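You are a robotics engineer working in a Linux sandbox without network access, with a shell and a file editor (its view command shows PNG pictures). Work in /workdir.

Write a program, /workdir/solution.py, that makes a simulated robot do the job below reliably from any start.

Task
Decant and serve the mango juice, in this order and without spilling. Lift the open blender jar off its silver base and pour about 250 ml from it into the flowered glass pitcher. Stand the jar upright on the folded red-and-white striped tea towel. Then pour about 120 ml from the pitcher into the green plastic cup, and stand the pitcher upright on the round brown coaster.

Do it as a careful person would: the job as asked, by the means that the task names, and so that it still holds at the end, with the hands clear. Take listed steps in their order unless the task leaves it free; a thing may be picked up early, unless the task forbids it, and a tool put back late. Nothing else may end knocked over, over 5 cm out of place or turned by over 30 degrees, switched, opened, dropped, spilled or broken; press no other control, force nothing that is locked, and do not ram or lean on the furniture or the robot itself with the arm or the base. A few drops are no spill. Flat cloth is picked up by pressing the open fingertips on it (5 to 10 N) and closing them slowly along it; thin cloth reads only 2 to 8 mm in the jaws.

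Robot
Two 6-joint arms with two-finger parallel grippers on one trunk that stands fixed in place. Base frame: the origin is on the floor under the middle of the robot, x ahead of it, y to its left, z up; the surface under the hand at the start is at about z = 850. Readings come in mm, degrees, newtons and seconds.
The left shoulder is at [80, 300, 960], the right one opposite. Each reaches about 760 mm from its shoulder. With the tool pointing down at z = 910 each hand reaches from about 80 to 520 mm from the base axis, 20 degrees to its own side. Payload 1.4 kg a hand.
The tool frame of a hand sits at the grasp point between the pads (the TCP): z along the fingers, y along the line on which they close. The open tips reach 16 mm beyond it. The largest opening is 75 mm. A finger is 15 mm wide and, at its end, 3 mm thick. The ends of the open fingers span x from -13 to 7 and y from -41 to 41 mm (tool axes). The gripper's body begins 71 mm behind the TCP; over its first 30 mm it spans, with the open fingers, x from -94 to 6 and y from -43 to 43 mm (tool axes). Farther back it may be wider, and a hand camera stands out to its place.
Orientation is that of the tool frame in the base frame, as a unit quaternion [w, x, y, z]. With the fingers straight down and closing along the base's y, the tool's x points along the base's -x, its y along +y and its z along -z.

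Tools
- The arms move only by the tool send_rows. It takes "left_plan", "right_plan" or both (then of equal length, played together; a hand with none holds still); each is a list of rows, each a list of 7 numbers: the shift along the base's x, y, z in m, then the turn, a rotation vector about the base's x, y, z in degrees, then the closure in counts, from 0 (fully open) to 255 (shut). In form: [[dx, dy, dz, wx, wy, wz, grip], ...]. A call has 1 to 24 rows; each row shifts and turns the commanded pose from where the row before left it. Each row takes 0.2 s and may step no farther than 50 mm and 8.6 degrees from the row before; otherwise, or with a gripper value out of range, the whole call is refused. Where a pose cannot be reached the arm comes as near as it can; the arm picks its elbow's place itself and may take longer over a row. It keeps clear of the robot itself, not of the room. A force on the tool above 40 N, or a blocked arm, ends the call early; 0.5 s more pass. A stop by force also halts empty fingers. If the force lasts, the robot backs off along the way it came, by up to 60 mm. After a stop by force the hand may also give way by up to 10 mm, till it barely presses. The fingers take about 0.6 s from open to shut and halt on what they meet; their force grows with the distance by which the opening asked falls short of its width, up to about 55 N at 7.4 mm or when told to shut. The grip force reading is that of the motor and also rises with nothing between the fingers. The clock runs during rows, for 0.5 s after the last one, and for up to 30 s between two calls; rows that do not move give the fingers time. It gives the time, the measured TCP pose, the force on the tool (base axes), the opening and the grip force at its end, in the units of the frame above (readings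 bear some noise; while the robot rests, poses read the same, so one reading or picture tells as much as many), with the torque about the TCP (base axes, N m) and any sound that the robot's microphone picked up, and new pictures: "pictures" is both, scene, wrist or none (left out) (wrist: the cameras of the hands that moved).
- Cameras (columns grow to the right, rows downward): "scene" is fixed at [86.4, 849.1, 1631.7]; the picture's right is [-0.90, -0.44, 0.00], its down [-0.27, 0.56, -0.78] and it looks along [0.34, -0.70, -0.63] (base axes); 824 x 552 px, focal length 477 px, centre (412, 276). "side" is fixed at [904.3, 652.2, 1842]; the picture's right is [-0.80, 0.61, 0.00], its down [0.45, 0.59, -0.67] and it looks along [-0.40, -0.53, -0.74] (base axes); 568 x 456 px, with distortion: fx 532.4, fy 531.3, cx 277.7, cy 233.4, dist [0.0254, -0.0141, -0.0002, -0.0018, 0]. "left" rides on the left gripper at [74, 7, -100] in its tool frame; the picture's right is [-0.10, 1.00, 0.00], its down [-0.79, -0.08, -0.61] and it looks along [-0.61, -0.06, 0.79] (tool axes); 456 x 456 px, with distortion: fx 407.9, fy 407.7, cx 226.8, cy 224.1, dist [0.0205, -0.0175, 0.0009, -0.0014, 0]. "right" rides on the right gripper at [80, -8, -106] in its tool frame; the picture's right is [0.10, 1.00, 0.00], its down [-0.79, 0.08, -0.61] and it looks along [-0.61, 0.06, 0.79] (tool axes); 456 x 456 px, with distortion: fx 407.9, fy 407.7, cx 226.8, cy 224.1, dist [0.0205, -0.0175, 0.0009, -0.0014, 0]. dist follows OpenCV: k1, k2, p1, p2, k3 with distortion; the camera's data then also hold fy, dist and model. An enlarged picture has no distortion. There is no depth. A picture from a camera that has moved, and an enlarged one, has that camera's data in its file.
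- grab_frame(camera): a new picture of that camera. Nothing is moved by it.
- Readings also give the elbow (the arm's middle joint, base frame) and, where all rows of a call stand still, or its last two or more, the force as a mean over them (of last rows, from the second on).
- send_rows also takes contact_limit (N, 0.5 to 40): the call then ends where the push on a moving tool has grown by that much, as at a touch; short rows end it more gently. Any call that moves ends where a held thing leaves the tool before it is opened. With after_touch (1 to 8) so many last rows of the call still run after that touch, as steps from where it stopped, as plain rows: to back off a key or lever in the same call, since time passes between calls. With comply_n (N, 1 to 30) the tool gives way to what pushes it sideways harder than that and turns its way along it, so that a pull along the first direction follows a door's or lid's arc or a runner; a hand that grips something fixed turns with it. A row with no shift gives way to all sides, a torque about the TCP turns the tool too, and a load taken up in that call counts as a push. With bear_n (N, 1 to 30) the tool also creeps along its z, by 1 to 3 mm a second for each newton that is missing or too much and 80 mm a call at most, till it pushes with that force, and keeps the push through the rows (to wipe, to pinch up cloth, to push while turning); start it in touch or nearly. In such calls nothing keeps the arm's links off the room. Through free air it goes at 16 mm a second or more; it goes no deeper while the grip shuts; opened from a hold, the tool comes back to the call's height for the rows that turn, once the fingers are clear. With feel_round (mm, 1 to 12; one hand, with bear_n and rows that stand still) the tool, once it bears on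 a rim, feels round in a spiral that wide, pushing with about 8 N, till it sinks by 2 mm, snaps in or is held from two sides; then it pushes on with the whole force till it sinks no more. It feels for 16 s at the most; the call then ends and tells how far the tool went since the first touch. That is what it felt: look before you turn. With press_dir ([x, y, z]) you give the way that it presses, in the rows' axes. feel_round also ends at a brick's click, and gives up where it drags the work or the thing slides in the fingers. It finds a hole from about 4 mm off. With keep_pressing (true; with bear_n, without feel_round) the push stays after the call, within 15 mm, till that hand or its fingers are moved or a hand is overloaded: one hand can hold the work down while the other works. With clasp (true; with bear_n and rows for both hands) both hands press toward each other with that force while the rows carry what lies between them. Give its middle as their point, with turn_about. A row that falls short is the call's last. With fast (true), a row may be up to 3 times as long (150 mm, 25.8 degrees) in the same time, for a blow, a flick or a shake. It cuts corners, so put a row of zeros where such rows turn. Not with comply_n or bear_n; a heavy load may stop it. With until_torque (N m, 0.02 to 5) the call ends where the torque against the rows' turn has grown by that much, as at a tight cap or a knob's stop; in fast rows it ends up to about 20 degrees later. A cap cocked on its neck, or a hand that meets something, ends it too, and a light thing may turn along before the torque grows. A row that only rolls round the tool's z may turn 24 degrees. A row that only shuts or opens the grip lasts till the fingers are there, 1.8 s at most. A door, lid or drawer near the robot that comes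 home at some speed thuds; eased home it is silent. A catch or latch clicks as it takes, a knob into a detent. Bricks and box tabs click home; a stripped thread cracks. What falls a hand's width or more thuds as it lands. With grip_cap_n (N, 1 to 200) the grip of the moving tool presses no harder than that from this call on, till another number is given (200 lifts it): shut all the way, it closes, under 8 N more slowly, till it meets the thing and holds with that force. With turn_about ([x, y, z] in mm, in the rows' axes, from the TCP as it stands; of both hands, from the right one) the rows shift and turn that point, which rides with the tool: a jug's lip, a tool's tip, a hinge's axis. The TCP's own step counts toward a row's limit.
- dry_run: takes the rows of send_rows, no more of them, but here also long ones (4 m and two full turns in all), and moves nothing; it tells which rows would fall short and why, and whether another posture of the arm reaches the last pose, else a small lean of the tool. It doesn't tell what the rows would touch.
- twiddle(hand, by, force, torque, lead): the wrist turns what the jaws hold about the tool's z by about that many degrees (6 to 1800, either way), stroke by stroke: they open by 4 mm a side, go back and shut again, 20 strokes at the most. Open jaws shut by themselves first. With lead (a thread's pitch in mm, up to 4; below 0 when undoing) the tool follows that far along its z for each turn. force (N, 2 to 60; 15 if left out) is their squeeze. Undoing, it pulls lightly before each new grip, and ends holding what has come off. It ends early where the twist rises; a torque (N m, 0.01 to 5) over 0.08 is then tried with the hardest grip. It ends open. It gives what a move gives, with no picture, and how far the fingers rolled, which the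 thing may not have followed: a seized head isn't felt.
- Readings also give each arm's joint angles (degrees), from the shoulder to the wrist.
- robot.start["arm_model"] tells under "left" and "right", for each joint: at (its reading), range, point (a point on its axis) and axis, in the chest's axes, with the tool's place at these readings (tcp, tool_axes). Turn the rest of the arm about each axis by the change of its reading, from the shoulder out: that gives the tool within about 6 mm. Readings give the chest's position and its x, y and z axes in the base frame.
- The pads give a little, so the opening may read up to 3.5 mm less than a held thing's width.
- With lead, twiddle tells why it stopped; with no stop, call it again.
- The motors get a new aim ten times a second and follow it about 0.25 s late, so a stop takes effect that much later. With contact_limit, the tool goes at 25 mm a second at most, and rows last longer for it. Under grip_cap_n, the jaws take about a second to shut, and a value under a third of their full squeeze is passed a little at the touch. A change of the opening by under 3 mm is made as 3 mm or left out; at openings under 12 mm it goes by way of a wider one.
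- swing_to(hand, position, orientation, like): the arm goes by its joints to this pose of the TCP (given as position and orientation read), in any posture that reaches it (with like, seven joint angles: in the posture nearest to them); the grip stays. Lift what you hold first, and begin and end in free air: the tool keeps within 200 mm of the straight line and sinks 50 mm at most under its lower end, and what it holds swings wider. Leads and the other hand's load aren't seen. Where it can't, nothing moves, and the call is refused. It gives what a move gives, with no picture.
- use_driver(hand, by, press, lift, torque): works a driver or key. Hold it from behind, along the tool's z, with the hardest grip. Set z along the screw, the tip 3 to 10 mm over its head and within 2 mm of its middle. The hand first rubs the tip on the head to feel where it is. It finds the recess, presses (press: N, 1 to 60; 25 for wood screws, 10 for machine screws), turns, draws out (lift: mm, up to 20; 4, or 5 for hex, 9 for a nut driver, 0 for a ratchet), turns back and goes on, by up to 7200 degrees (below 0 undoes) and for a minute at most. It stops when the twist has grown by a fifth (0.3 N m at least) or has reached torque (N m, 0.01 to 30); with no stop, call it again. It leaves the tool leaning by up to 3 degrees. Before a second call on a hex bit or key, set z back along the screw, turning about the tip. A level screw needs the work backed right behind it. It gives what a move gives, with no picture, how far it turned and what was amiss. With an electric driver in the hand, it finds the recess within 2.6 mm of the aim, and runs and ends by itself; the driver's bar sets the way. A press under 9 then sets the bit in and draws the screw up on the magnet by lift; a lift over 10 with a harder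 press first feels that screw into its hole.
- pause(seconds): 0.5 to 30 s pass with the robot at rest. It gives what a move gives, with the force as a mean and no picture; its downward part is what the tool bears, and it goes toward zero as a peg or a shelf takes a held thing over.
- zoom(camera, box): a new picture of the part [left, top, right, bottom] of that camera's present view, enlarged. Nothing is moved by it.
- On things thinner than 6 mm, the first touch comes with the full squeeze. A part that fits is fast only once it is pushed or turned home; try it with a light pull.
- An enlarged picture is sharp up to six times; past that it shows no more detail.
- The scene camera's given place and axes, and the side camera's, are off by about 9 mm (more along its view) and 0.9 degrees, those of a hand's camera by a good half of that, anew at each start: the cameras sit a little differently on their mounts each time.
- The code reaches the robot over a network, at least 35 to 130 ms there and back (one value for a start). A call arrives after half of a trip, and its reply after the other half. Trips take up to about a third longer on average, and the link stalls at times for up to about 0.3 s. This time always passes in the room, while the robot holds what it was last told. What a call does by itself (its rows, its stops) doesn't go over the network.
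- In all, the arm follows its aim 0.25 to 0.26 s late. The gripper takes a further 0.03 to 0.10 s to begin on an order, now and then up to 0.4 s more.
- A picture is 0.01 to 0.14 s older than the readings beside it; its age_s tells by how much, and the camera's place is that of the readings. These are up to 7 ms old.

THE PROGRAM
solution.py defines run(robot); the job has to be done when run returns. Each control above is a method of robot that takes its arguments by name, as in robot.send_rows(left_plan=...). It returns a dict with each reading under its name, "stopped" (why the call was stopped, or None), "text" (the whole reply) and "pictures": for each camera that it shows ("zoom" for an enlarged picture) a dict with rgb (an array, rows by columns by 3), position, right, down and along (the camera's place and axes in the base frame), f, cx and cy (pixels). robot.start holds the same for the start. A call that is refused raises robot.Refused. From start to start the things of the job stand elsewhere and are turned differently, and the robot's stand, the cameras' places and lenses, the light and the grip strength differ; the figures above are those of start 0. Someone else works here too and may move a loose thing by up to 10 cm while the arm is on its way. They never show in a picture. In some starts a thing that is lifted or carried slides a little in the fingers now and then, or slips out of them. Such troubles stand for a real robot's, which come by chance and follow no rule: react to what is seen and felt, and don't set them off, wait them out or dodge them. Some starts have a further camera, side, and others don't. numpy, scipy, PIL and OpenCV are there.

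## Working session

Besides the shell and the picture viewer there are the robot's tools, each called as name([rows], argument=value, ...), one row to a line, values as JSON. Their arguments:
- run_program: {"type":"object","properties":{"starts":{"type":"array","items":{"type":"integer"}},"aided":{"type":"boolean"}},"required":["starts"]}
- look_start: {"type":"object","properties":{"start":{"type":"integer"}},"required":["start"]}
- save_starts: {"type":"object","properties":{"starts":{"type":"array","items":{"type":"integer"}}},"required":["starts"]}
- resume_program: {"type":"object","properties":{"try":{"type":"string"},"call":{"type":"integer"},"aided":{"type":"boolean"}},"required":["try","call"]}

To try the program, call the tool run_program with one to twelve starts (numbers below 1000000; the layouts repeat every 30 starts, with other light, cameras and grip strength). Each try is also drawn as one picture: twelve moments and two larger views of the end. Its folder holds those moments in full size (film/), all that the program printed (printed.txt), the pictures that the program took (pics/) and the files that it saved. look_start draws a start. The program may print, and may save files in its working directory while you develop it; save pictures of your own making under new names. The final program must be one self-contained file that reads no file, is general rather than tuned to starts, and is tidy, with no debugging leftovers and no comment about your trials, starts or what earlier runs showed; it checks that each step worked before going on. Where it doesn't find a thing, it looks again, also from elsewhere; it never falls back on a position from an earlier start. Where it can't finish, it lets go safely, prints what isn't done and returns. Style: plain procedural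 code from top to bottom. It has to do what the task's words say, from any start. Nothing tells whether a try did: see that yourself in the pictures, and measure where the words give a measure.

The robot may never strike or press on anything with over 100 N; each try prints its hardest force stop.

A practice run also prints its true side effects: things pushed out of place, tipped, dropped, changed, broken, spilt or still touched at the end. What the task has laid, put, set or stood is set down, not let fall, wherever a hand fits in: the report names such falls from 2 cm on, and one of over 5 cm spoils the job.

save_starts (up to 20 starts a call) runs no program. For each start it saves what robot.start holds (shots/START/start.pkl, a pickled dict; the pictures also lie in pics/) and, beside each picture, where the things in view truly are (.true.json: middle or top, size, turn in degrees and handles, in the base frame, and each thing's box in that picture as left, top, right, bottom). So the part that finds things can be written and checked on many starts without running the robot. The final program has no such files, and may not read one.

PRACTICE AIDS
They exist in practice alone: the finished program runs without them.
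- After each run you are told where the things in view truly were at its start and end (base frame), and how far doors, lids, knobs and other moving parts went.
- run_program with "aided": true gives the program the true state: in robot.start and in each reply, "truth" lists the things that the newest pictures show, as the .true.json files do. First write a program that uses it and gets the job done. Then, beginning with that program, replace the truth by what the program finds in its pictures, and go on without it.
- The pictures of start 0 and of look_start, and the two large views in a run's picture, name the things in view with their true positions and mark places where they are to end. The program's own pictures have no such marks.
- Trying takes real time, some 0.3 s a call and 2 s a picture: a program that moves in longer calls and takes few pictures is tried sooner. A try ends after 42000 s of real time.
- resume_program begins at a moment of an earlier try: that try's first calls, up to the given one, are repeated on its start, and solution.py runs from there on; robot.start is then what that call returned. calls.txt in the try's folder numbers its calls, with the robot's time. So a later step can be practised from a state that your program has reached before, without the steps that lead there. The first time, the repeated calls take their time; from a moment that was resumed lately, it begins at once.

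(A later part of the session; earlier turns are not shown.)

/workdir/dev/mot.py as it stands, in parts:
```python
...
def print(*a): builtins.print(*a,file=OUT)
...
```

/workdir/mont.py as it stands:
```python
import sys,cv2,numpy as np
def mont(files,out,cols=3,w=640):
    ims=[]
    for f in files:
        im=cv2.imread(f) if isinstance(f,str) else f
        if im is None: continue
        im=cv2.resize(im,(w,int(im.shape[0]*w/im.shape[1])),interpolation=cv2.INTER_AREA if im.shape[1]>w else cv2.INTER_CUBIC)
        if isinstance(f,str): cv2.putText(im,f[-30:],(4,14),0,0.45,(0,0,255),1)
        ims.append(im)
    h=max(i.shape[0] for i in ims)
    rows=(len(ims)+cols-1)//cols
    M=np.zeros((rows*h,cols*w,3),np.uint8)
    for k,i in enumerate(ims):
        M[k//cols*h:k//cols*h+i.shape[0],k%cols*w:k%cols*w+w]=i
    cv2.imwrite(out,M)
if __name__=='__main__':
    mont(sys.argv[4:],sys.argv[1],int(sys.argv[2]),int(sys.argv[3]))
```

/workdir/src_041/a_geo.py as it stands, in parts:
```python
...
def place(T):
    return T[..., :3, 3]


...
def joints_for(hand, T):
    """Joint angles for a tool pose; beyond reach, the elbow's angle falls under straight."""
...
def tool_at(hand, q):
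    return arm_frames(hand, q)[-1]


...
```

```bash
cd /workdir; sed -E 's/ +/ /g' runs/048_start103/out.txt | cut -c1-230 | sed -n '/GRASP jar/,$p' | tail -n 110
```

```text
[148 t216] see jar held le11 d6/2.1 tilt 0.9 w11.5 slid [1, 0, 2] ERR lip [-12, -1, 3] tilt +0.9
[153 t225] STOP time_s: 225.3
left_position: [733.8, 189.8, 1150.2]
left_orientation: [0.726, -0.225, 0.626, 0.174]
left_force: [-7.6, 2.9, -4.5]
left_moment: [-0.03, 0.38, -0.2]
left_gripper_width: 11.5
left_grip_force: 58.4
left_joint angles: [20.7, 61.1, 0.0, 25.9, -8.1, 143.3, -2.7]
left_elbow: [294.9, 211.1, 1
[154 t227] STOP time_s: 226.7
left_position: [734.3, 190.5, 1144.7]
left_orientation: [0.722, -0.22, 0.631, 0.179]
left_force: [10.5, -4.3, 1.2]
left_moment: [-0.04, 0.12, 0.08]
left_gripper_width: 11.3
left_grip_force: 59.2
left_joint angles: [20.6, 60.9, 0.0, 27.0, -8.2, 143.4, -3.0]
left_elbow: [295.0, 211.9, 10
[155 t229] STOP time_s: 229.2
left_position: [734.8, 191.5, 1140.7]
left_orientation: [0.718, -0.218, 0.635, 0.183]
left_force: [6.9, -3.5, -2.4]
left_moment: [0.2, -0.2, 0.24]
left_gripper_width: 11.3
left_grip_force: 58.6
left_joint angles: [20.5, 60.8, 0.0, 27.6, -8.0, 143.4, -3.1]
left_elbow: [294.0, 212.2, 108
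[156 t234] STOP time_s: 233.9
left_position: [735.1, 189.7, 1146.3]
left_orientation: [0.726, -0.223, 0.627, 0.176]
left_force: [-0.3, 1.0, -1.1]
left_moment: [-0.1, 0.12, -0.06]
left_gripper_width: 11.3
left_grip_force: 59.1
left_joint angles: [20.7, 61.4, 0.0, 26.4, -8.9, 143.4, -3.0]
left_elbow: [296.1, 210.9, 1
[156 t234] <! grip_and_lift Stopped('the left arm was stopped in row 12 (left hand): the force on the tool passed its limit at 40 N (the readings are from after the stop); the commanded pose is now the measured one')
[156 t234] <! pick_up Stopped('the left arm was stopped in row 12 (left hand): the force on the tool passed its limit at 40 N (the readings are from after the stop); the commanded pose is now the measured one')
[156 t234] > pour jar pitcher 250.0
[156 t234] > approach left pitcher
[160 t237] see pitcher sc-9 si15 le0 d0/0.1 ERR [-6, -3, -1]
[160 t237] see jar held sc28 si27 le7 d19/4.2 BIG tilt 4.3 w11.3 slid [-1, 2, -2] ERR lip [-8, 0, 0] tilt -0.7
[161 t243] > watch_pour left pitcher 97.5
[166 t247] see pitcher le0 ri20 sc22 si1 d1/0.1 ERR [-5, -3, -1]
[166 t247] see jar held le-38 ri-38 sc-36 si-9 d29/18.0 BIG tilt 22.5 w10.9 slid [-18, 2, 4] ERR lip [-5, 0, 0] tilt -0.1
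[166 t247] > check_hold left
[170 t247] see jar held le43 sc31 si7 ri-4 d1/0.1 tilt 22.5 w10.9 slid [-18, 2, 4] ERR lip [-6, 0, 1] tilt -0.3
[170 t247] < pour False
[170 t247] > raise_clear left
[171 t256] > check_hold left
[175 t256] see jar held le46 sc46 si5 ri-3 d3/0.3 tilt 22.6 w10.9 slid [-18, 2, 4] ERR lip [-4, 2, 2] tilt -0.4
[175 t256] > pour jar pitcher 250.0
[176 t262] > approach left pitcher
[177 t265] > watch_pour left pitcher 67.5
[182 t270] see pitcher le0 ri26 sc14 si5 d0/0.0 ERR [-6, -1, 0]
[182 t270] see jar held le38 ri22 sc6 si-2 d8/1.7 tilt 19.4 w10.9 slid [-18, 1, 4] ERR lip [-3, 0, 2] tilt -0.4
[184 t279] STOP time_s: 279.1
left_position: [682.9, 156.2, 1077.2]
left_orientation: [0.505, 0.441, 0.7, 0.247]
left_force: [-3.6, 1.9, -5.0]
left_moment: [0.02, -0.28, -0.32]
left_gripper_width: 10.5
left_grip_force: 59.0
left_joint angles: [19.2, 37.8, 0.0, 61.6, 12.8, 102.1, -53.4]
left_elbow: [231.3, 240.0, 11
[187 t291] <! pour Stopped('the left arm was stopped in row 4 (left hand): the arm was blocked; the commanded pose is now the measured one')
[187 t291] > pour jar pitcher 250.0
[188 t295] > approach left pitcher
[189 t297] > watch_pour left pitcher 67.5
[194 t301] > find_again pitcher
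[194 t301] cand pitcher [(48, 613, -79)]
[194 t301] handle pitcher True 60 [612. -79. 850.]
[194 t301] see pitcher le0 ri32 sc7 si0 d18/0.2 BIG ERR [-5, 0, 0]
[194 t301] see jar held le30 ri30 sc29 si-3 d7/2.1 tilt 17.1 w10.5 slid [-18, 2, 3] ERR lip [-6, 1, 0] tilt -0.1
[202 t313] see pitcher le0 ri29 sc-2 si20 d0/4.9 ERR [-5, 0, 0]
[202 t313] see jar held le40 ri33 sc28 si-2 d8/1.0 tilt 41.1 w10.3 slid [-18, 1, 2] ERR lip [-7, 4, 4] tilt -0.7
[210 t323] see pitcher le0 ri28 sc-1 si14 d0/0.1 ERR [-5, 0, 0]
[210 t323] see jar held le29 ri25 sc13 si4 d9/0.3 tilt 56.6 w10.3 slid [-19, 1, 2] ERR lip [-4, 1, 2] tilt -0.7
[210 t323] > tip left pitcher 67.5 170.0
[219 t339] see pitcher le0 ri24 sc1 si3 d0/0.0 ERR [-5, 0, 0]
[219 t339] see jar held le32 ri26 sc15 si5 d4/0.5 tilt 56.8 w10.3 slid [-19, 0, 1] ERR lip [-2, 0, 2] tilt -0.5
[221 t339] level pitcher right L20.6 c0.83 lo5 el33 V188
[221 t339] level pitcher side L20.7 c0.90 lo5 el32 V189
[221 t339] POURED pitcher model 176 -> 187 sd 8 left 120
[221 t339] LATE 0.6 reserve -10 go True
[221 t339] > tip left pitcher 67.5 50.1
[230 t355] see pitcher le0 ri21 sc-1 si5 d0/0.0 ERR [-5, 0, 0]
[230 t355] see jar held le36 ri31 sc22 si6 d1/1.3 tilt 59.9 w10.1 slid [-18, 0, 0] ERR lip [-5, 1, 0] tilt -0.3
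[232 t355] level pitcher right L25.3 c0.75 lo5 el33 V249
[232 t355] level pitcher side L25.7 c0.90 lo5 el32 V253
[232 t355] POURED pitcher model 253 -> 252 sd 8 left 56
[232 t355] LATE 0.7 reserve -3 go True
[233 t361] STOP time_s: 360.6
left_position: [719.2, 149.3, 1194.1]
left_orientation: [0.656, 0.355, 0.658, 0.102]
left_force: [6.2, -1.6, 2.2]
left_moment: [0.13, 0.41, -0.09]
left_gripper_width: 10.1
left_grip_force: 58.3
left_joint angles: [13.7, 50.1, 0.0, 23.1, 23.7, 84.2, -37.9]
left_elbow: [275.8, 246.9, 112
[234 t364] <! pour Stopped('the left arm was stopped in row 12 (left hand): the force on the tool passed its limit at 40 N (the readings are from after the stop); the commanded pose is now the measured one')
[234 t364] > pour jar pitcher 250.0
[235 t368] <! pour GiveUp('the place is out of reach or too crowded')
[235 t368] > put_aside left
[236 t370] > raise_clear left
[243 t381] see jar held le18 sc12 si2 d15/3.7 BIG tilt 2.6 w9.7 slid [-16, 2, 2] ERR lip [-7, 2, 3] tilt -0.5
[243 t381] > let_go left 0.0
[250 t398] cpu 81 real 1104 pics 118 {'jar': 56, 'pitcher': 252, 'cup': 0}
```

```bash
cd /workdir && sed -E 's/ +/ /g' runs/048_start108/out.txt | cut -c1-200 | sed -n '/SHIFT/,/> pour/p' | head -70; ls dev; sed -n 1,30p dev/logs.py 2>/dev/null
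```

```text
[57 t100] SHIFT left grasp [ 32. -25. 204.] from [597. 30. 850.] -96 to [557. 0. 850.] -51
[57 t100] > shift_pitcher left
[57 t100] > reach_grasp left pitcher
[57 t100] > approach left pitcher
[61 t123] see pitcher sc33 si17 le5 d1/0.0 ERR [6, -2, 0]
[69 t130] see pitcher le5 sc33 si20 d0/0.0 ERR [6, -2, 0]
[75 t134] see pitcher le4 sc32 si23 d0/0.0 ERR [6, -2, 0]
[80 t138] see pitcher le1 sc33 si21 d0/0.0 ERR [6, -2, 0]
[84 t141] see pitcher le7 sc34 si18 d0/0.0 ERR [5, -2, 0]
[86 t144] > grip_and_lift left pitcher 14
[88 t146] > find_in_jaws pitcher 11.4
[88 t146] < find_in_jaws False
[88 t146] see pitcher held le1 UNSEEN d0/0.0 tilt 0.1 w8.1 slid [0, -2, 1] ERR lip [-20, -2, 1] tilt -0.9
[89 t149] GRIP left 7.5 49.9
[93 t155] > check_hold left
[96 t155] see pitcher held le31 sc7 si3 d13/6.5 BIG tilt 3.8 w7.5 slid [-2, -3, 7] ERR lip [-1, -1, 0] tilt -0.2
[98 t165] > check_hold left
[101 t165] see pitcher held le28 sc22 si8 d3/5.6 BIG tilt 0.2 w7.5 slid [-3, 0, 12] ERR lip [5, -2, 0] tilt +0.2
[101 t165] > let_go left 0
[108 t182] > inspect pitcher left
[112 t185] see pitcher sc39 si35 le14 d1/0.3 ERR [6, -1, 0]
[112 t185] GRASP pitcher right 2.9 [ 92. 18. 117.] [-0.01, 0.98, -0.17] 
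[112 t185] SHIFT left grasp [ -6. -40. 204.] from [555. 1. 850.] -57 to [555. 1. 850.] -42
[112 t185] > shift_pitcher left
[112 t185] > reach_grasp left pitcher
[112 t185] > approach left pitcher
[115 t191] see pitcher sc44 si30 d0/0.1 ERR [6, -1, 0]
[123 t198] see pitcher le5 sc41 si30 d0/0.1 ERR [6, -1, 0]
[127 t200] see pitcher le5 sc43 si32 d0/0.0 ERR [6, -1, 0]
[133 t205] see pitcher le5 sc41 si29 d0/0.0 ERR [6, -1, 0]
[139 t210] see pitcher le7 sc42 si30 d0/0.0 ERR [6, -1, 0]
[143 t215] > grip_and_lift left pitcher 14
[145 t217] > find_in_jaws pitcher 15.3
[145 t217] < find_in_jaws False
[145 t217] see pitcher held le2 d12/2.1 BIG tilt 2.0 w7.2 slid [2, 0, 1] ERR lip [-8, -9, -3] tilt -0.2
[150 t225] > check_hold left
[153 t225] see pitcher held le30 sc25 si6 d15/12.3 BIG tilt 2.3 w6.9 slid [0, 1, 13] ERR lip [7, -1, -1] tilt +0.3
[154 t230] > check_hold left
[157 t230] see pitcher held le45 sc24 si7 d1/0.6 tilt 2.2 w6.6 slid [0, 1, 14] ERR lip [6, 0, 0] tilt +0.1
[157 t230] > let_go left 0
[163 t241] > inspect pitcher left
[167 t245] see pitcher sc43 si30 le20 d3/0.3 ERR [6, -1, 0]
[167 t245] GRASP pitcher right 8.5 [ 92. 18. 117.] [-0.01, 0.98, -0.17] 
[167 t245] GRASP jar left 1.0 [105. -8. 109.] [0.01, -0.99, 0.14] 
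[167 t245] > inspect jar left
[171 t250] see jar sc28 si29 le9 d1/0.1 ERR [4, 1, 1]
[171 t250] > reach_grasp left jar
[171 t250] > approach left jar
[175 t254] see jar sc30 si31 le11 d0/0.0 ERR [5, 1, 1]
[182 t261] see jar le21 sc26 si30 d1/0.1 ERR [4, 1, 1]
[186 t265] see jar le21 d0/0.0 ERR [4, 1, 1]
[192 t272] see jar le18 d0/0.0 ERR [3, 1, 1]
[194 t274] see jar le14 d0/0.0 ERR [3, 2, 1]
[198 t278] > grip_and_lift left jar 22.0
[200 t280] see jar held le11 d2/0.4 tilt 0.4 w11.4 slid [0, 1, 0] ERR lip [1, 0, 1] tilt +0.4
[205 t290] > check_hold left
[208 t290] see jar held le22 sc20 si9 d10/2.0 tilt 1.3 w11.7 slid [0, 2, -1] ERR lip [3, 2, 1] tilt +0.0
[208 t290] > pour jar pitcher 250.0
armerr.py
armerr2.py
base.py
bench.py
blocked.py
calib.py
callpics.py
col.py
cupcheck.py
dbg.py
ds.py
e1.py
e2.py
e3.py
e4.py
e5.py
e6.py
e7.py
ed.py
exp_head.py
f2.py
fake.py
fing.py
fing2.py
fingfit.py
fit.py
fitall.py
fric.py
held.py
inhand.py
jl.py
kin.py
last.py
lay.py
levs.py
lg.py
mot.py
mv.py
pulses.py
reach1.py
reach2.py
replay.py
resume.py
resurvey.py
rows96.py
rp.py
rp_show.py
shape.py
shiftb.py
show.py
side.py
src_013
st.py
stiff.py
stub.py
stub2.py
t_b.py
t_c.py
t_d.py
t_e.py
t_edge.py
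t_geo.py
t_plan.py
t_survey.py
t_sw2.py
t_swing.py
t_towel.py
track.py
truth.py
ts.sh
vis.py
x_blk.py
x_blk2.py
x_blk3.py
x_grip.py
x_serve.py
x_tmp.py
xv.sh
```

```bash
cd /workdir && export OMP_NUM_THREADS=1; cat dev/lg.py; sed -E 's/ +/ /g' runs/048_start103/out.txt | cut -c1-230 | grep -n -E "GRASP|SHIFT|see jar" | head -30; cat > dev/arm.py <<'PY'
# arm.py RUN HAND FROM TO : aims, commands and readings
import sys,glob,pickle
for f in sorted(glob.glob('/workdir/src/[a-e]_*.py')): exec(compile(open(f).read(),f,'exec'))
L=pickle.loads(b''.join(open(f,'rb').read() for f in sorted(glob.glob(sys.argv[1]+'/log.*'))))['log']; h=sys.argv[2]
np.set_printoptions(suppress=True,linewidth=250,precision=1)
for e in L:
    if not int(sys.argv[3])<=e['call']<=int(sys.argv[4]) or e['m']=='zoom': continue
    if e['m']=='send_rows' and h+'_plan' not in e['kw']: continue
    r=e['reply']; a=e['arms'][h]; q=np.delete(r[h+'_joint angles'],2); aim=a['aim']-e['off'][h]
    print(e['call'],e['stack'][-4:-2][0][:9],len(e['kw'].get(h+'_plan',[])),'q',q,'aim-q',aim-q,'cmdq',joints_for(h,a['command'])[1:4],'pos',np.round(r[h+'_position']),'aim',(place(tool_at(h,aim))-r[h+'_position']).round(),'cmd',(place(a['command'])-r[h+'_position']).round(),'F',np.round(r[h+'_force']),'L',round(a['load'][3],1),(r['stopped'] or '')[8:45])
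PY
python dev/arm.py runs/048_start103 left 140 236
```

```text
import pickle,glob,cv2,numpy as np,sys
sys.path.insert(0,'/workdir')
from mont import mont
def logof(d):
    L=pickle.load(open(glob.glob(f'/workdir/runs/{d}*')[0]+'/log.pkl','rb')); return L
def bgr(e): return cv2.imdecode(e['view']['png'],1)[:,:,::-1].copy()
def lab(e):
    im=bgr(e); cv2.putText(im,f"{e['call']} {e['camera']} {e['stack'][-3] if len(e['stack'])>2 else ''}",(5,22),0,.7,(0,0,255),2); return im
if __name__=='__main__':
    L=logof(sys.argv[1])['log']; Z=[e for e in L if e['m']=='zoom']
    if len(sys.argv)==2: print(' '.join(f"{e['call']}{e['camera'][:2]}" for e in Z))
    else:
        want=[int(a) for a in sys.argv[4:]]
        mont([lab(e) for e in Z if e['call'] in want],'/workdir/v/m.jpg',int(sys.argv[2]),int(sys.argv[3]))
18:[56 t89] GRASP jar left 2.2 [105. -8. 109.] [0.0, -1.0, 0.07] ignoring
19:[56 t89] GRASP pitcher left -48.8 [ 93. -18. 126.] [0.0, -1.0, 0.0] 
20:[56 t89] SHIFT right grasp [ -6. -40. 204.] from [600. -88. 850.] 1 to [600. -88. 850.] 61
40:[112 t176] GRASP pitcher left 10.3 [ 92. -18. 121.] [-0.0, -1.0, -0.09] 
41:[112 t176] GRASP jar left 1.6 [105. -8. 109.] [0.0, -1.0, 0.07] 
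43:[117 t186] see jar sc35 si43 le26 d1/0.1 ERR [-4, 3, 1]
46:[121 t188] see jar sc35 si42 le27 d0/0.1 ERR [-4, 3, 1]
47:[128 t196] see jar le18 sc35 si39 d1/0.0 ERR [-6, 3, 1]
48:[133 t201] see jar le20 d0/0.0 ERR [-6, 3, 1]
49:[139 t207] see jar le18 d0/0.0 ERR [-6, 3, 1]
50:[144 t212] see jar le11 d0/0.0 ERR [-6, 3, 1]
52:[148 t216] see jar held le11 d6/2.1 tilt 0.9 w11.5 slid [1, 0, 2] ERR lip [-12, -1, 3] tilt +0.9
94:[160 t237] see jar held sc28 si27 le7 d19/4.2 BIG tilt 4.3 w11.3 slid [-1, 2, -2] ERR lip [-8, 0, 0] tilt -0.7
97:[166 t247] see jar held le-38 ri-38 sc-36 si-9 d29/18.0 BIG tilt 22.5 w10.9 slid [-18, 2, 4] ERR lip [-5, 0, 0] tilt -0.1
99:[170 t247] see jar held le43 sc31 si7 ri-4 d1/0.1 tilt 22.5 w10.9 slid [-18, 2, 4] ERR lip [-6, 0, 1] tilt -0.3
103:[175 t256] see jar held le46 sc46 si5 ri-3 d3/0.3 tilt 22.6 w10.9 slid [-18, 2, 4] ERR lip [-4, 2, 2] tilt -0.4
108:[182 t270] see jar held le38 ri22 sc6 si-2 d8/1.7 tilt 19.4 w10.9 slid [-18, 1, 4] ERR lip [-3, 0, 2] tilt -0.4
126:[194 t301] see jar held le30 ri30 sc29 si-3 d7/2.1 tilt 17.1 w10.5 slid [-18, 2, 3] ERR lip [-6, 1, 0] tilt -0.1
128:[202 t313] see jar held le40 ri33 sc28 si-2 d8/1.0 tilt 41.1 w10.3 slid [-18, 1, 2] ERR lip [-7, 4, 4] tilt -0.7
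130:[210 t323] see jar held le29 ri25 sc13 si4 d9/0.3 tilt 56.6 w10.3 slid [-19, 1, 2] ERR lip [-4, 1, 2] tilt -0.7
133:[219 t339] see jar held le32 ri26 sc15 si5 d4/0.5 tilt 56.8 w10.3 slid [-19, 0, 1] ERR lip [-2, 0, 2] tilt -0.5
140:[230 t355] see jar held le36 ri31 sc22 si6 d1/1.3 tilt 59.9 w10.1 slid [-18, 0, 0] ERR lip [-5, 1, 0] tilt -0.3
159:[243 t381] see jar held le18 sc12 si2 d15/3.7 BIG tilt 2.6 w9.7 slid [-16, 2, 2] ERR lip [-7, 2, 3] tilt -0.5
140 slide 7 q [ 20.7  56.2  40.6 -17.6 143.5  -4. ] aim-q [-0.1 -0.5  0.5 -0.1 -0.3 -0.2] cmdq [ 56.5  41.2 -17.9] pos [ 730.  192. 1126.] aim [-0.  1.  3.] cmd [ 2.  2. -6.] F [-6.  2.  0.] L 0.0 
141 settle 2 q [ 20.6  56.2  40.4 -17.5 143.5  -4. ] aim-q [-0.  -0.5  0.7 -0.2 -0.3 -0.2] cmdq [ 56.1  41.5 -18. ] pos [ 731.  192. 1127.] aim [-1.  1.  2.] cmd [ 1.  2. -5.] F [-2.  0.  0.] L 0.0 
142 settle 2 q [ 20.6  56.2  40.5 -17.6 143.5  -4. ] aim-q [-0.  -0.5  0.6 -0.1 -0.3 -0.2] cmdq [ 55.8  42.  -18.2] pos [ 731.  193. 1127.] aim [-1.  1.  2.] cmd [ 1.  2. -4.] F [-5.  2. -1.] L 0.0 
143 settle 2 q [ 20.5  56.5  41.4 -17.9 143.   -4.4] aim-q [ 0.1 -0.8 -0.3  0.2  0.2  0.2] cmdq [ 55.5  42.4 -18.3] pos [ 732.  192. 1119.] aim [-2.  1. 10.] cmd [-1.  3.  5.] F [ 9. -3.  2.] L 0.0 
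145 slide 2 q [ 20.4  56.3  41.4 -17.1 142.9  -4.3] aim-q [ 0.1 -0.5 -0.5 -0.4  0.4  0. ] cmdq [ 55.6  42.2 -18.1] pos [ 732.  194. 1118.] aim [-2.  0. 11.] cmd [-1.  3.  6.] F [-5.  1. -2.] L 0.0 
146 settle 2 q [ 20.5  56.1  40.5 -17.6 143.3  -4.8] aim-q [ 0.  -0.3  0.4  0.1 -0.   0.5] cmdq [ 55.2  41.8 -18.3] pos [ 730.  194. 1128.] aim [-0. -0.  0.] cmd [-2.  2.  3.] F [-6.  1. -2.] L 0.0 
147 set_jaws 5 q [ 20.5  56.2  40.2 -17.7 143.1  -3.3] aim-q [ 0.  -0.4  0.7  0.2  0.2 -1. ] cmdq [ 55.2  41.8 -18.3] pos [ 732.  192. 1129.] aim [-1.  1. -1.] cmd [-3.  4.  2.] F [ 4. -1.  1.] L 0.0 
149 slide 4 q [ 20.5  56.7  38.7 -16.6 143.3  -2.6] aim-q [ 0.  -0.4  1.  -0.7 -0.2 -0.7] cmdq [ 55.   37.9 -21.6] pos [ 732.  192. 1131.] aim [-0.  1.  0.] cmd [-5.  1. 42.] F [-19.   6.  -8.] L 3.5 
150 slide 4 q [ 20.6  57.   37.8 -16.4 143.2  -2.7] aim-q [-0.1 -0.6  1.3 -0.4 -0.1 -0.6] cmdq [ 54.   36.4 -24.5] pos [ 732.  191. 1135.] aim [-1.  2. -2.] cmd [-11.   3.  70.] F [ 5. -1. -5.] L 5.9 
151 slide 4 q [ 20.7  57.2  36.9 -15.7 143.2  -2.7] aim-q [-0.2 -0.7  1.7 -0.7 -0.1 -0.6] cmdq [ 53.2  35.1 -26.7] pos [ 732.  190. 1137.] aim [-1.  3. -3.] cmd [-18.   6.  93.] F [-18.   7. -12.] L 7.9 
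152 slide 6 q [ 20.7  57.6  36.  -15.6 143.1  -2.7] aim-q [-0.2 -0.9  2.  -0.3  0.  -0.6] cmdq [ 52.4  35.  -29. ] pos [ 733.  190. 1138.] aim [-2.  3. -2.] cmd [-24.   7. 109.] F [-0.  0. -7.] L 9.9 
153 slide 14 q [ 20.7  61.1  25.9  -8.1 143.3  -2.7] aim-q [-0.2 -1.5  2.  -0.7 -0.2 -0.6] cmdq [ 55.4  25.  -21.8] pos [ 734.  190. 1150.] aim [-2.  3.  5.] cmd [-27.   8. 115.] F [-8.  3. -4.] L 9.9 in row 12 (left hand): the force on t
154 follow 18 q [ 20.6  60.9  27.   -8.2 143.4  -3. ] aim-q [-0.1 -2.3  3.7 -2.4 -0.3 -0.3] cmdq [ 54.2  27.8 -23.9] pos [ 734.  190. 1145.] aim [-2.  2.  6.] cmd [-28.   8. 120.] F [10. -4.  1.] L 9.9 in row 5 (left hand): the force on th
155 follow 18 q [ 20.5  60.8  27.6  -8.  143.4  -3.1] aim-q [ 0.  -2.2  3.1 -2.6 -0.3 -0.2] cmdq [ 54.2  27.8 -23.9] pos [ 735.  192. 1141.] aim [-3.  1. 10.] cmd [-28.   7. 124.] F [ 7. -4. -2.] L 9.9 in row 10 (left hand): the force on t
156 follow 18 q [ 20.7  61.4  26.4  -8.9 143.4  -3. ] aim-q [-0.2 -2.8  4.3 -1.7 -0.3 -0.3] cmdq [ 54.2  27.8 -23.9] pos [ 735.  190. 1146.] aim [-3.  3.  5.] cmd [-29.   9. 119.] F [-0.  1. -1.] L 9.9 in row 18 (left hand): the arm was bl
157 go 11 q [ 21.3  45.3  54.3 -14.6 144.7  -3. ] aim-q [ 0.3 -1.6  0.3 -4.9 -0.5 -0.2] cmdq [ 39.4  51.9 -32.7] pos [ 697.  199. 1135.] aim [-3. -3. 30.] cmd [-26.   2. 136.] F [-6.  3. -4.] L 9.9 
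161 go 17 q [ 23.1  15.3 119.9 -42.7 122.6 -14.2] aim-q [-1.2 -8.1 -3.7  1.6 -2.3 12.7] cmdq [  4.  113.4 -55.1] pos [ 569.  191. 1032.] aim [-2. -3. 91.] cmd [-17.  -3. 195.] F [-8.  5. -8.] L 9.9 
171 slide 17 q [ 23.2   8.7  98.  -11.8 122.3 -13.9] aim-q [-1.3 -3.4 -9.7  0.5 -2.  12.4] cmdq [  2.3  85.3 -25.1] pos [ 573.  187. 1147.] aim [ -5.   0. 106.] cmd [-31.   5. 210.] F [ 3. -0. -6.] L 9.9 
177 go 13 q [ 11.9  28.8  93.2 -24.8  81.5 -19.2] aim-q [-3.4 -4.  -8.5 -2.1 -3.3 20.8] cmdq [ 21.5  82.  -38.1] pos [ 665.  162. 1041.] aim [  5.  11. 121.] cmd [-16.  11. 225.] F [-9.  0. -7.] L 9.9 
183 slide 21 q [ 21.8  37.3  61.1   3.4 107.  -57.2] aim-q [ -4.1   1.1 -20.5   8.7 -13.5  18.1] cmdq [34.8 37.9  0.2] pos [ 689.  139. 1124.] aim [  2.  -0. 110.] cmd [-23.   7. 220.] F [-10.   3.  -5.] L 9.9 
184 settle 4 q [ 19.2  37.8  61.6  12.8 102.1 -53.4] aim-q [ -1.5   0.6 -21.   -0.7  -8.6  14.3] cmdq [35.6 31.9  6.2] pos [ 683.  156. 1077.] aim [  9. -18. 157.] cmd [-20.   1. 279.] F [-4.  2. -5.] L 9.9 in row 4 (left hand): the arm was blo
185 follow 18 q [ 19.3  30.5  70.3  -0.3 100.4 -52.6] aim-q [ -1.6   7.9 -29.7  12.4  -6.9  13.5] cmdq [34.6 37.9 -0.1] pos [ 674.  153. 1132.] aim [ 17. -15. 102.] cmd [ -9.  -7. 215.] F [-0.  0. -9.] L 9.9 
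186 slide 17 q [ 16.3  36.8  45.1  10.2  90.8 -35.7] aim-q [-0.  -0.1 -0.8 -0.5  0.3 -0.3] cmdq [32.9 41.8 -2.5] pos [ 692.  144. 1220.] aim [-1.  2. 11.] cmd [-26.   9. 124.] F [ 2. -1. -8.] L 9.9 
187 slide 17 q [  8.2  25.6  86.2 -29.3  77.6   1.6] aim-q [-0.  -0.8 -0.4  0.5  0.9 -0.5] cmdq [ 21.2  83.2 -40.8] pos [ 672.  175. 1150.] aim [-1.  3. 10.] cmd [-25.   4. 119.] F [ -3.   0. -10.] L 9.9 
189 go 4 q [  8.   25.6  86.4 -29.7  77.2   1.7] aim-q [ 0.2 -0.8 -0.6  0.9  1.3 -0.6] cmdq [ 21.2  83.2 -40.8] pos [ 672.  176. 1151.] aim [-1.  2.  9.] cmd [-25.   3. 119.] F [ 2. -1. -8.] L 9.9 
195 slide 14 q [ 10.2  34.2  55.2  -1.6  79.9 -21.5] aim-q [ 0.2  0.  -0.1 -0.2  0.7 -0.2] cmdq [ 30.6  52.3 -13.6] pos [ 702.  171. 1210.] aim [ 0. -1.  2.] cmd [-25.   1. 114.] F [-1.  0. -8.] L 9.9 
196 slide 14 q [ 16.1  47.7  25.7  19.9  90.4 -38.9] aim-q [ 0.1 -0.3 -2.3  0.2  0.1 -0.2] cmdq [43.7 20.9  8.2] pos [ 712.  141. 1217.] aim [-5.  1. 21.] cmd [-32.   8. 131.] F [13. -4. -4.] L 9.9 
197 settle 4 q [ 16.2  47.4  23.7  20.4  90.6 -39.4] aim-q [ 0.   0.  -0.3 -0.3 -0.1  0.3] cmdq [43.5 19.3  8.4] pos [ 707.  143. 1235.] aim [-0. -1.  3.] cmd [-34.   7. 127.] F [ -8.   2. -14.] L 9.9 
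198 settle 4 q [ 16.4  46.9  24.4  19.8  90.6 -39.3] aim-q [-0.2  0.5 -1.   0.3 -0.1  0.2] cmdq [43.5 19.1  8.1] pos [ 706.  141. 1238.] aim [1. 1. 0.] cmd [-34.   9. 126.] F [ -5.   1. -13.] L 9.9 
203 slide 13 q [ 23.2  45.2  28.6  18.6 102.  -53.5] aim-q [ -0.   11.3 -22.5  10.4   0.1  -0.3] cmdq [41.2 25.5  5.9] pos [ 689.  106. 1236.] aim [ 4. -1.  4.] cmd [-31.  14. 119.] F [12. -4. -2.] L 9.9 
204 settle 5 q [ 23.4  47.9  29.6  20.3 102.6 -53.8] aim-q [ -0.2   8.6 -23.5   8.7  -0.5  -0. ] cmdq [43.2 29.8  7.7] pos [ 698.  100. 1191.] aim [-6.  4. 49.] cmd [-16.   9. 102.] F [ 8. -4. -4.] L 9.9 
205 settle 4 q [ 23.4  47.1  31.3  19.3 102.5 -54. ] aim-q [ -0.2   9.4 -25.2   9.7  -0.4   0.2] cmdq [43.2 29.8  7.7] pos [ 698.  102. 1192.] aim [-6.  3. 48.] cmd [-15.   9. 102.] F [ -8.   3. -11.] L 9.9 
206 settle 4 q [ 23.3  47.2  31.   19.5 102.4 -54. ] aim-q [ -0.1   9.3 -24.9   9.5  -0.3   0.2] cmdq [43.2 29.8  7.7] pos [ 698.  102. 1192.] aim [-6.  2. 48.] cmd [-15.   9. 102.] F [ 7. -2. -3.] L 9.9 
211 slide 12 q [ 27.7  51.3  23.9  15.8 109.3 -68.7] aim-q [  0.5   3.5 -13.    6.3  -0.6  -0.9] cmdq [46.5 24.7  5.9] pos [ 692.   74. 1225.] aim [-13.  -1.  35.] cmd [-24.   7.  88.] F [13. -6.  0.] L 9.9 
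212 slide 18 q [ 31.   50.1  26.9  10.  112.8 -79.4] aim-q [  0.2   5.4 -16.2   9.1  -0.6  -0.9] cmdq [46.7 25.1  2.8] pos [ 678.   51. 1246.] aim [-10.   1.  28.] cmd [-24.  11.  80.] F [14. -7.  2.] L 9.9 
213 w_pour_on 0 q [ 31.   50.2  26.9   9.9 112.8 -79.4] aim-q [  0.2   5.3 -16.2   9.2  -0.6  -0.9] cmdq [46.7 25.1  2.8] pos [ 679.   50. 1245.] aim [-10.   2.  29.] cmd [-24.  12.  80.] F [10. -5. -0.] L 9.9 
214 slide 12 q [ 23.3  49.1  27.2  20.9 102.  -54.7] aim-q [  0.    5.7 -18.1   6.5   0.6  -0.8] cmdq [44.3 27.4 10.4] pos [ 701.  100. 1195.] aim [-9.  5. 49.] cmd [-16.  12.  95.] F [16. -7.  1.] L 8.0 
215 w_pour_on 0 q [ 23.3  49.1  27.3  20.9 102.  -54.8] aim-q [  0.    5.7 -18.2   6.5   0.6  -0.7] cmdq [44.3 27.4 10.4] pos [ 701.  100. 1194.] aim [-9.  5. 50.] cmd [-16.  12.  96.] F [11. -6. -0.] L 8.0 
222 slide 9 q [ 28.2  51.7  23.2  15.5 110.6 -71.1] aim-q [  0.5   3.6 -12.9   6.1  -0.9  -1.3] cmdq [47.7 24.8  6.5] pos [ 691.   73. 1229.] aim [-12.  -2.  34.] cmd [-18.   3.  70.] F [-8.  6. -9.] L 7.9 
223 slide 16 q [ 31.6  50.8  26.4  10.1 113.9 -82.5] aim-q [  0.2   5.3 -16.8   8.7  -0.6  -0.9] cmdq [46.5 26.8  2. ] pos [ 677.   46. 1244.] aim [-12.   3.  35.] cmd [-23.  12.  77.] F [13. -6.  0.] L 7.9 
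224 w_pour_on 0 q [ 31.6  50.8  26.    9.4 113.9 -82.5] aim-q [  0.2   5.3 -16.4   9.4  -0.6  -0.9] cmdq [46.5 26.8  2. ] pos [ 676.   46. 1250.] aim [-11.   3.  29.] cmd [-22.  11.  71.] F [12. -7.  2.] L 7.9 
225 slide 12 q [ 24.4  48.8  27.5  19.7 103.6 -57.8] aim-q [ -0.1   6.3 -18.5   6.7   0.6  -0.8] cmdq [44.2 27.2 10.6] pos [ 698.   94. 1203.] aim [-7.  5. 44.] cmd [-17.  13.  91.] F [ 7. -4. -4.] L 7.2 
226 w_pour_on 0 q [ 24.3  48.8  27.5  19.7 103.7 -57.8] aim-q [  0.    6.3 -18.5   6.7   0.5  -0.8] cmdq [44.2 27.2 10.6] pos [ 698.   94. 1203.] aim [-7.  5. 44.] cmd [-17.  13.  91.] F [ 6. -2. -4.] L 7.2 
233 slide 16 q [ 13.7  50.1  23.1  23.7  84.2 -37.9] aim-q [ -1.8  -6.5   9.4 -10.1  -2.2   4.5] cmdq [45.7 24.8 10. ] pos [ 719.  149. 1194.] aim [-5. 14. 39.] cmd [-9. 15. 92.] F [ 6. -2.  2.] L 7.3 in row 12 (left hand): the force on t
234 follow 16 q [ 13.6  44.9  33.   17.4  84.6 -38. ] aim-q [-0.3  2.8 -9.7  2.  -0.1  1.1] cmdq [44.4 21.1 10.4] pos [ 715.  153. 1200.] aim [-1.  3. 38.] cmd [-24.   8. 130.] F [16. -4.  1.] L 7.3 
236 put_aside 8 q [ 13.6  44.9  34.3  16.2  84.6 -37.8] aim-q [ 0.   0.  -1.3  1.2  0.  -0.2] cmdq [41.7 30.7  8.9] pos [ 717.  152. 1194.] aim [-2.  1.  6.] cmd [-18.   3.  96.] F [ 4. -0. -6.] L 7.3 
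```

```bash
cd /workdir && cat > solution.py <<'PY'
import cv2
def run(robot):
    s=robot.start
    for k in s:
        if k.startswith('left_') and 'elbow' not in k: print(k,s[k])
    for c in ('scene','side','left'):
        r=robot.grab_frame(camera=c); cv2.imwrite(f'd_{c}.png',r['pictures'][c]['rgb'][:,:,::-1])
        for t in r.get('truth') or []:
            if 'pitcher' in t['name'] and c=='scene': print({k:v for k,v in t.items() if k!='box'})
PY
export OMP_NUM_THREADS=1; python dev/arm.py runs/048_start108 left 84 110 | cut -c1-200
```

```text
85 slide 2 q [ 26.1  30.4  67.   23.7  68.  -25.8] aim-q [-0.  -0.2  0.3 -0.6 -0.3 -0. ] cmdq [29.1 67.7 22.9] pos [ 566.    2. 1059.] aim [ 0. -1.  2.] cmd [-1.  0. 11.] F [ 2. -1. -1.] L 0.0 
86 settle 2 q [ 26.1  30.4  67.   23.1  67.9 -25.8] aim-q [-0.  -0.2  0.3 -0.  -0.2 -0. ] cmdq [29.  67.9 22.5] pos [ 567.    2. 1062.] aim [-1.  0.  0.] cmd [-3.  1. 10.] F [ 4. -2.  1.] L 0.0 
87 set_jaws 5 q [ 25.9  30.4  66.9  23.1  68.9 -27.4] aim-q [ 0.2 -0.2  0.4 -0.  -1.2  1.6] cmdq [29.  67.9 22.5] pos [ 571.    6. 1063.] aim [-5. -4. -1.] cmd [-6. -4.  9.] F [ 2. -0.  0.] L 0.0 
89 slide 4 q [ 25.8  30.8  65.6  24.1  69.6 -28.9] aim-q [ 0.1 -0.4  0.9 -0.6 -0.7  1.5] cmdq [29.4 65.  20.8] pos [ 575.    9. 1066.] aim [-3. -3. -1.] cmd [ 4. -6. 29.] F [ 3. -1. -1.] L 2.9 
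90 slide 4 q [ 25.8  31.   64.8  24.6  69.7 -28.9] aim-q [ 0.1 -0.5  1.3 -0.8 -0.8  1.5] cmdq [28.9 63.9 18.9] pos [ 576.    9. 1067.] aim [-4. -4. -1.] cmd [ 7. -9. 49.] F [ 4. -2. -2.] L 4.9 
91 slide 4 q [ 25.8  31.   64.6  24.7  69.8 -28.6] aim-q [ 0.1 -0.4  1.  -0.5 -0.9  1.2] cmdq [28.5 62.9 17.5] pos [ 576.    9. 1069.] aim [-4. -3. -1.] cmd [ 10. -10.  65.] F [ 0. -1. -7.] L 6.6 
92 slide 4 q [ 25.8  31.   64.2  24.9  69.2 -27.9] aim-q [ 0.1 -0.4  1.  -0.3 -0.3  0.5] cmdq [27.9 61.9 16.1] pos [ 575.    7. 1071.] aim [-3. -2. -2.] cmd [12. -9. 81.] F [-10.   5. -11.] L 8.2 
93 slide 5 q [ 25.7  31.   61.9  26.6  69.1 -27.9] aim-q [ 0.2  0.1 -0.   0.8 -0.2  0.5] cmdq [28.4 58.6 18.9] pos [ 575.    7. 1084.] aim [-3. -2. -4.] cmd [11. -8. 79.] F [ -6.   3. -10.] L 8.2 
97 slide 19 q [ 39.6  35.7  52.4  32.5 110.5  -7.3] aim-q [ 0.1  0.3  1.  -0.2  0.1  0.1] cmdq [33.4 50.4 25.7] pos [ 556.  -27. 1089.] aim [-1. -1. -9.] cmd [11. -0. 62.] F [ 4. -1. -4.] L 8.2 
98 slide 19 q [ 44.1  53.6  21.1  54.9 128.5   8. ] aim-q [  0.2   5.2 -10.8   6.   -0.    0.3] cmdq [50.5 19.7 50.6] pos [ 550.  -36. 1073.] aim [-2. -1.  1.] cmd [ 4.  7. 55.] F [ 4. -3. -5.] L 8.2 
102 slide 14 q [ 44.1  53.9  18.1  56.  128.6   8.2] aim-q [ 0.2  0.5  1.6 -0.2 -0.1  0.1] cmdq [50.6 18.4 50.4] pos [ 548.  -36. 1086.] aim [ -0.  -2. -14.] cmd [ 5.  6. 50.] F [ 1. -1. -6.] L 8.2 
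103 slide 14 q [ 44.2  51.7  27.9  49.8 128.7   8.2] aim-q [ 0.2 -0.   1.3 -0.6 -0.1  0.2] cmdq [47.8 27.8 43.8] pos [ 552.  -40. 1062.] aim [-1. -2. -7.] cmd [ 6.  5. 59.] F [ 8. -9. -2.] L 8.2 
104 let_go 4 q [ 44.4  50.3  30.6  48.8 128.8   8.5] aim-q [-0.   1.4 -1.4  0.4 -0.2 -0.1] cmdq [49.  28.5 45.5] pos [ 549.  -41. 1060.] aim [ 2. -2. -5.] cmd [ 7.  2. 38.] F [ 2. -3. -2.] L 5.3 
105 let_go 4 q [ 44.4  50.9  29.8  49.3 128.6   8.4] aim-q [-0.   0.8 -0.6 -0.1  0.   0. ] cmdq [50.2 29.1 47.3] pos [ 549.  -41. 1058.] aim [ 2. -2. -3.] cmd [ 5. -1. 18.] F [-9. 10. -8.] L 2.5 
106 let_go 4 q [ 44.5  50.9  29.9  49.2 128.5   8.5] aim-q [-0.1  0.8 -0.7 -0.   0.1 -0.1] cmdq [51.3 29.7 48.8] pos [ 549.  -42. 1058.] aim [ 2. -1. -3.] cmd [ 2. -1. -1.] F [ 4. -5.  5.] L 0.0 
107 set_jaws 5 q [ 44.4  51.1  29.2  49.7 128.4   8.5] aim-q [ 0.1 -0.2  0.7 -0.5  0.1  0. ] cmdq [50.9 29.9 49.2] pos [ 549.  -42. 1059.] aim [-0. -1. -1.] cmd [-0. -1. -1.] F [0. 0. 0.] L 0.0 
108 slide 12 q [ 44.3  54.6  15.8  60.6 128.4   8.5] aim-q [  0.1   3.9 -10.2   5.3  -0.   -0. ] cmdq [50.4 22.4 57.4] pos [ 540.  -31. 1082.] aim [-3.  2. 10.] cmd [-2.  2.  7.] F [ 3. -1. -2.] L 0.0
109 go 13 q [40.3 19.2 53.1 75.7 91.8 60.7] aim-q [-0.1 -0.6 -0.1 -0.3 -0.   0.2] cmdq [18.2 53.5 75.8] pos [ 368.   -4. 1125.] aim [0. 1. 5.] cmd [-2.  3.  5.] F [ 6. -5.  6.] L 0.0 
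```

resume_program(try="046_start108", call=108, aided=true)

```text
start 108: the program ran to its end; ended at 182 s after 3 calls; force stops 0; side effects: none; picture: runs/049_start108/film.png
truly, at the start (base frame, mm): blender jar middle [777.0, 120.0, 1116.0], turned 123.0 degrees; flowered glass pitcher middle [589.0, 16.0, 958.0], turned -95.0 degrees; folded tea towel middle [479.0, 293.0, 858.0], turned -158.0 degrees; plastic cup middle [436.0, -104.0, 900.0], turned 144.0 degrees; coaster middle [394.0, 33.0, 853.0], turned -14.0 degrees; drinking glass middle [625.0, -350.0, 912.0], turned -70.0 degrees; drinking glass middle [635.0, -230.0, 912.0], turned -90.0 degrees; drinking glass middle [640.0, -470.0, 912.0], turned -50.0 degrees; spoon middle [390.0, 700.0, 859.0], turned -90.0 degrees; drinking glass middle [650.0, -600.0, 912.0], turned -30.0 degrees; top counter drawer middle [563.0, 590.0, 735.0], slid to 0.0 (shut 0.0, open 475.0); mango middle [718.0, 348.0, 883.0], turned -28.0 degrees; blender speed dial middle [695.0, 100.0, 936.0], turned to 0.0 degrees (shut 0.0, open 120.0)
truly, at the end (base frame, mm): blender jar middle [777.0, 120.0, 1116.0], turned 123.0 degrees; flowered glass pitcher middle [559.0, -4.0, 958.0], turned -50.0 degrees; folded tea towel middle [479.0, 293.0, 858.0], turned -158.0 degrees; plastic cup middle [436.0, -104.0, 900.0], turned 144.0 degrees; coaster middle [394.0, 33.0, 853.0], turned -14.0 degrees; blender speed dial middle [695.0, 100.0, 936.0], turned to 0.0 degrees (shut 0.0, open 120.0); drinking glass middle [635.0, -230.0, 912.0], turned -90.0 degrees; blender base middle [790.0, 100.0, 931.0], turned -90.0 degrees; drinking glass middle [625.0, -350.0, 912.0], turned -70.0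 degrees
truly, parts that move: top counter drawer slides from 0 (shut) to 475 (open) mm: 0 at the start, 0 to 0 on the way, 0 at the end; blender speed dial turns from 0 (shut) to 120 (open) degrees: 0 at the start, 0 to 0 on the way, 0 at the end
left_position [551.6, -35.9, 1049.5]
left_orientation [0.486, 0.096, 0.862, 0.106]
left_force [3.3, -3.6, 1.1]
left_mean force [3.45, -3.33, 0.43]
left_moment [0.04, 0.01, 0.0]
left_gripper_width 42.3
left_grip_force 0.0
left_joint angles [44.3, 54.9, 0.0, 23.6, 53.9, 131.7, 12.6]
{'name': 'flowered glass pitcher', 'centre': [559.0, -4.0, 958.0], 'size': [169.0, 136.0, 216.0], 'yaw': -50.0, 'tilt': 0, 'foot_top_z': [850.0, 1066.0], 'handles': [[606.0, -61.0, 990.0]]}
```

resume_program(try="046_start108", call=109, aided=true)

```text
start 108: the program ran to its end; ended at 185 s after 3 calls; force stops 0; side effects: none; picture: runs/050_start108/film.png
truly, at the start (base frame, mm): blender jar middle [777.0, 120.0, 1116.0], turned 123.0 degrees; flowered glass pitcher middle [589.0, 16.0, 958.0], turned -95.0 degrees; folded tea towel middle [479.0, 293.0, 858.0], turned -158.0 degrees; plastic cup middle [436.0, -104.0, 900.0], turned 144.0 degrees; coaster middle [394.0, 33.0, 853.0], turned -14.0 degrees; drinking glass middle [625.0, -350.0, 912.0], turned -70.0 degrees; drinking glass middle [635.0, -230.0, 912.0], turned -90.0 degrees; drinking glass middle [640.0, -470.0, 912.0], turned -50.0 degrees; spoon middle [390.0, 700.0, 859.0], turned -90.0 degrees; drinking glass middle [650.0, -600.0, 912.0], turned -30.0 degrees; top counter drawer middle [563.0, 590.0, 735.0], slid to 0.0 (shut 0.0, open 475.0); mango middle [718.0, 348.0, 883.0], turned -28.0 degrees; blender speed dial middle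 [695.0, 100.0, 936.0], turned to 0.0 degrees (shut 0.0, open 120.0)
truly, at the end (base frame, mm): blender jar middle [777.0, 120.0, 1116.0], turned 123.0 degrees; flowered glass pitcher middle [559.0, -4.0, 958.0], turned -50.0 degrees; folded tea towel middle [479.0, 293.0, 858.0], turned -158.0 degrees; plastic cup middle [436.0, -104.0, 900.0], turned 144.0 degrees; coaster middle [394.0, 33.0, 853.0], turned -14.0 degrees; blender speed dial middle [695.0, 100.0, 936.0], turned to 0.0 degrees (shut 0.0, open 120.0); drinking glass middle [635.0, -230.0, 912.0], turned -90.0 degrees; blender base middle [790.0, 100.0, 931.0], turned -90.0 degrees; drinking glass middle [625.0, -350.0, 912.0], turned -70.0 degrees
truly, parts that move: top counter drawer slides from 0 (shut) to 475 (open) mm: 0 at the start, 0 to 0 on the way, 0 at the end; blender speed dial turns from 0 (shut) to 120 (open) degrees: 0 at the start, 0 to 0 on the way, 0 at the end
left_position [539.3, -22.3, 1071.9]
left_orientation [0.479, 0.099, 0.865, 0.112]
left_force [4.4, -4.8, 1.7]
left_moment [0.03, 0.07, -0.06]
left_gripper_width 42.3
left_grip_force 0.0
left_joint angles [44.2, 52.6, 0.0, 21.8, 59.2, 131.7, 12.6]
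{'name': 'flowered glass pitcher', 'centre': [559.0, -4.0, 958.0], 'size': [169.0, 136.0, 216.0], 'yaw': -50.0, 'tilt': 0, 'foot_top_z': [850.0, 1066.0], 'handles': [[606.0, -61.0, 990.0]]}
```

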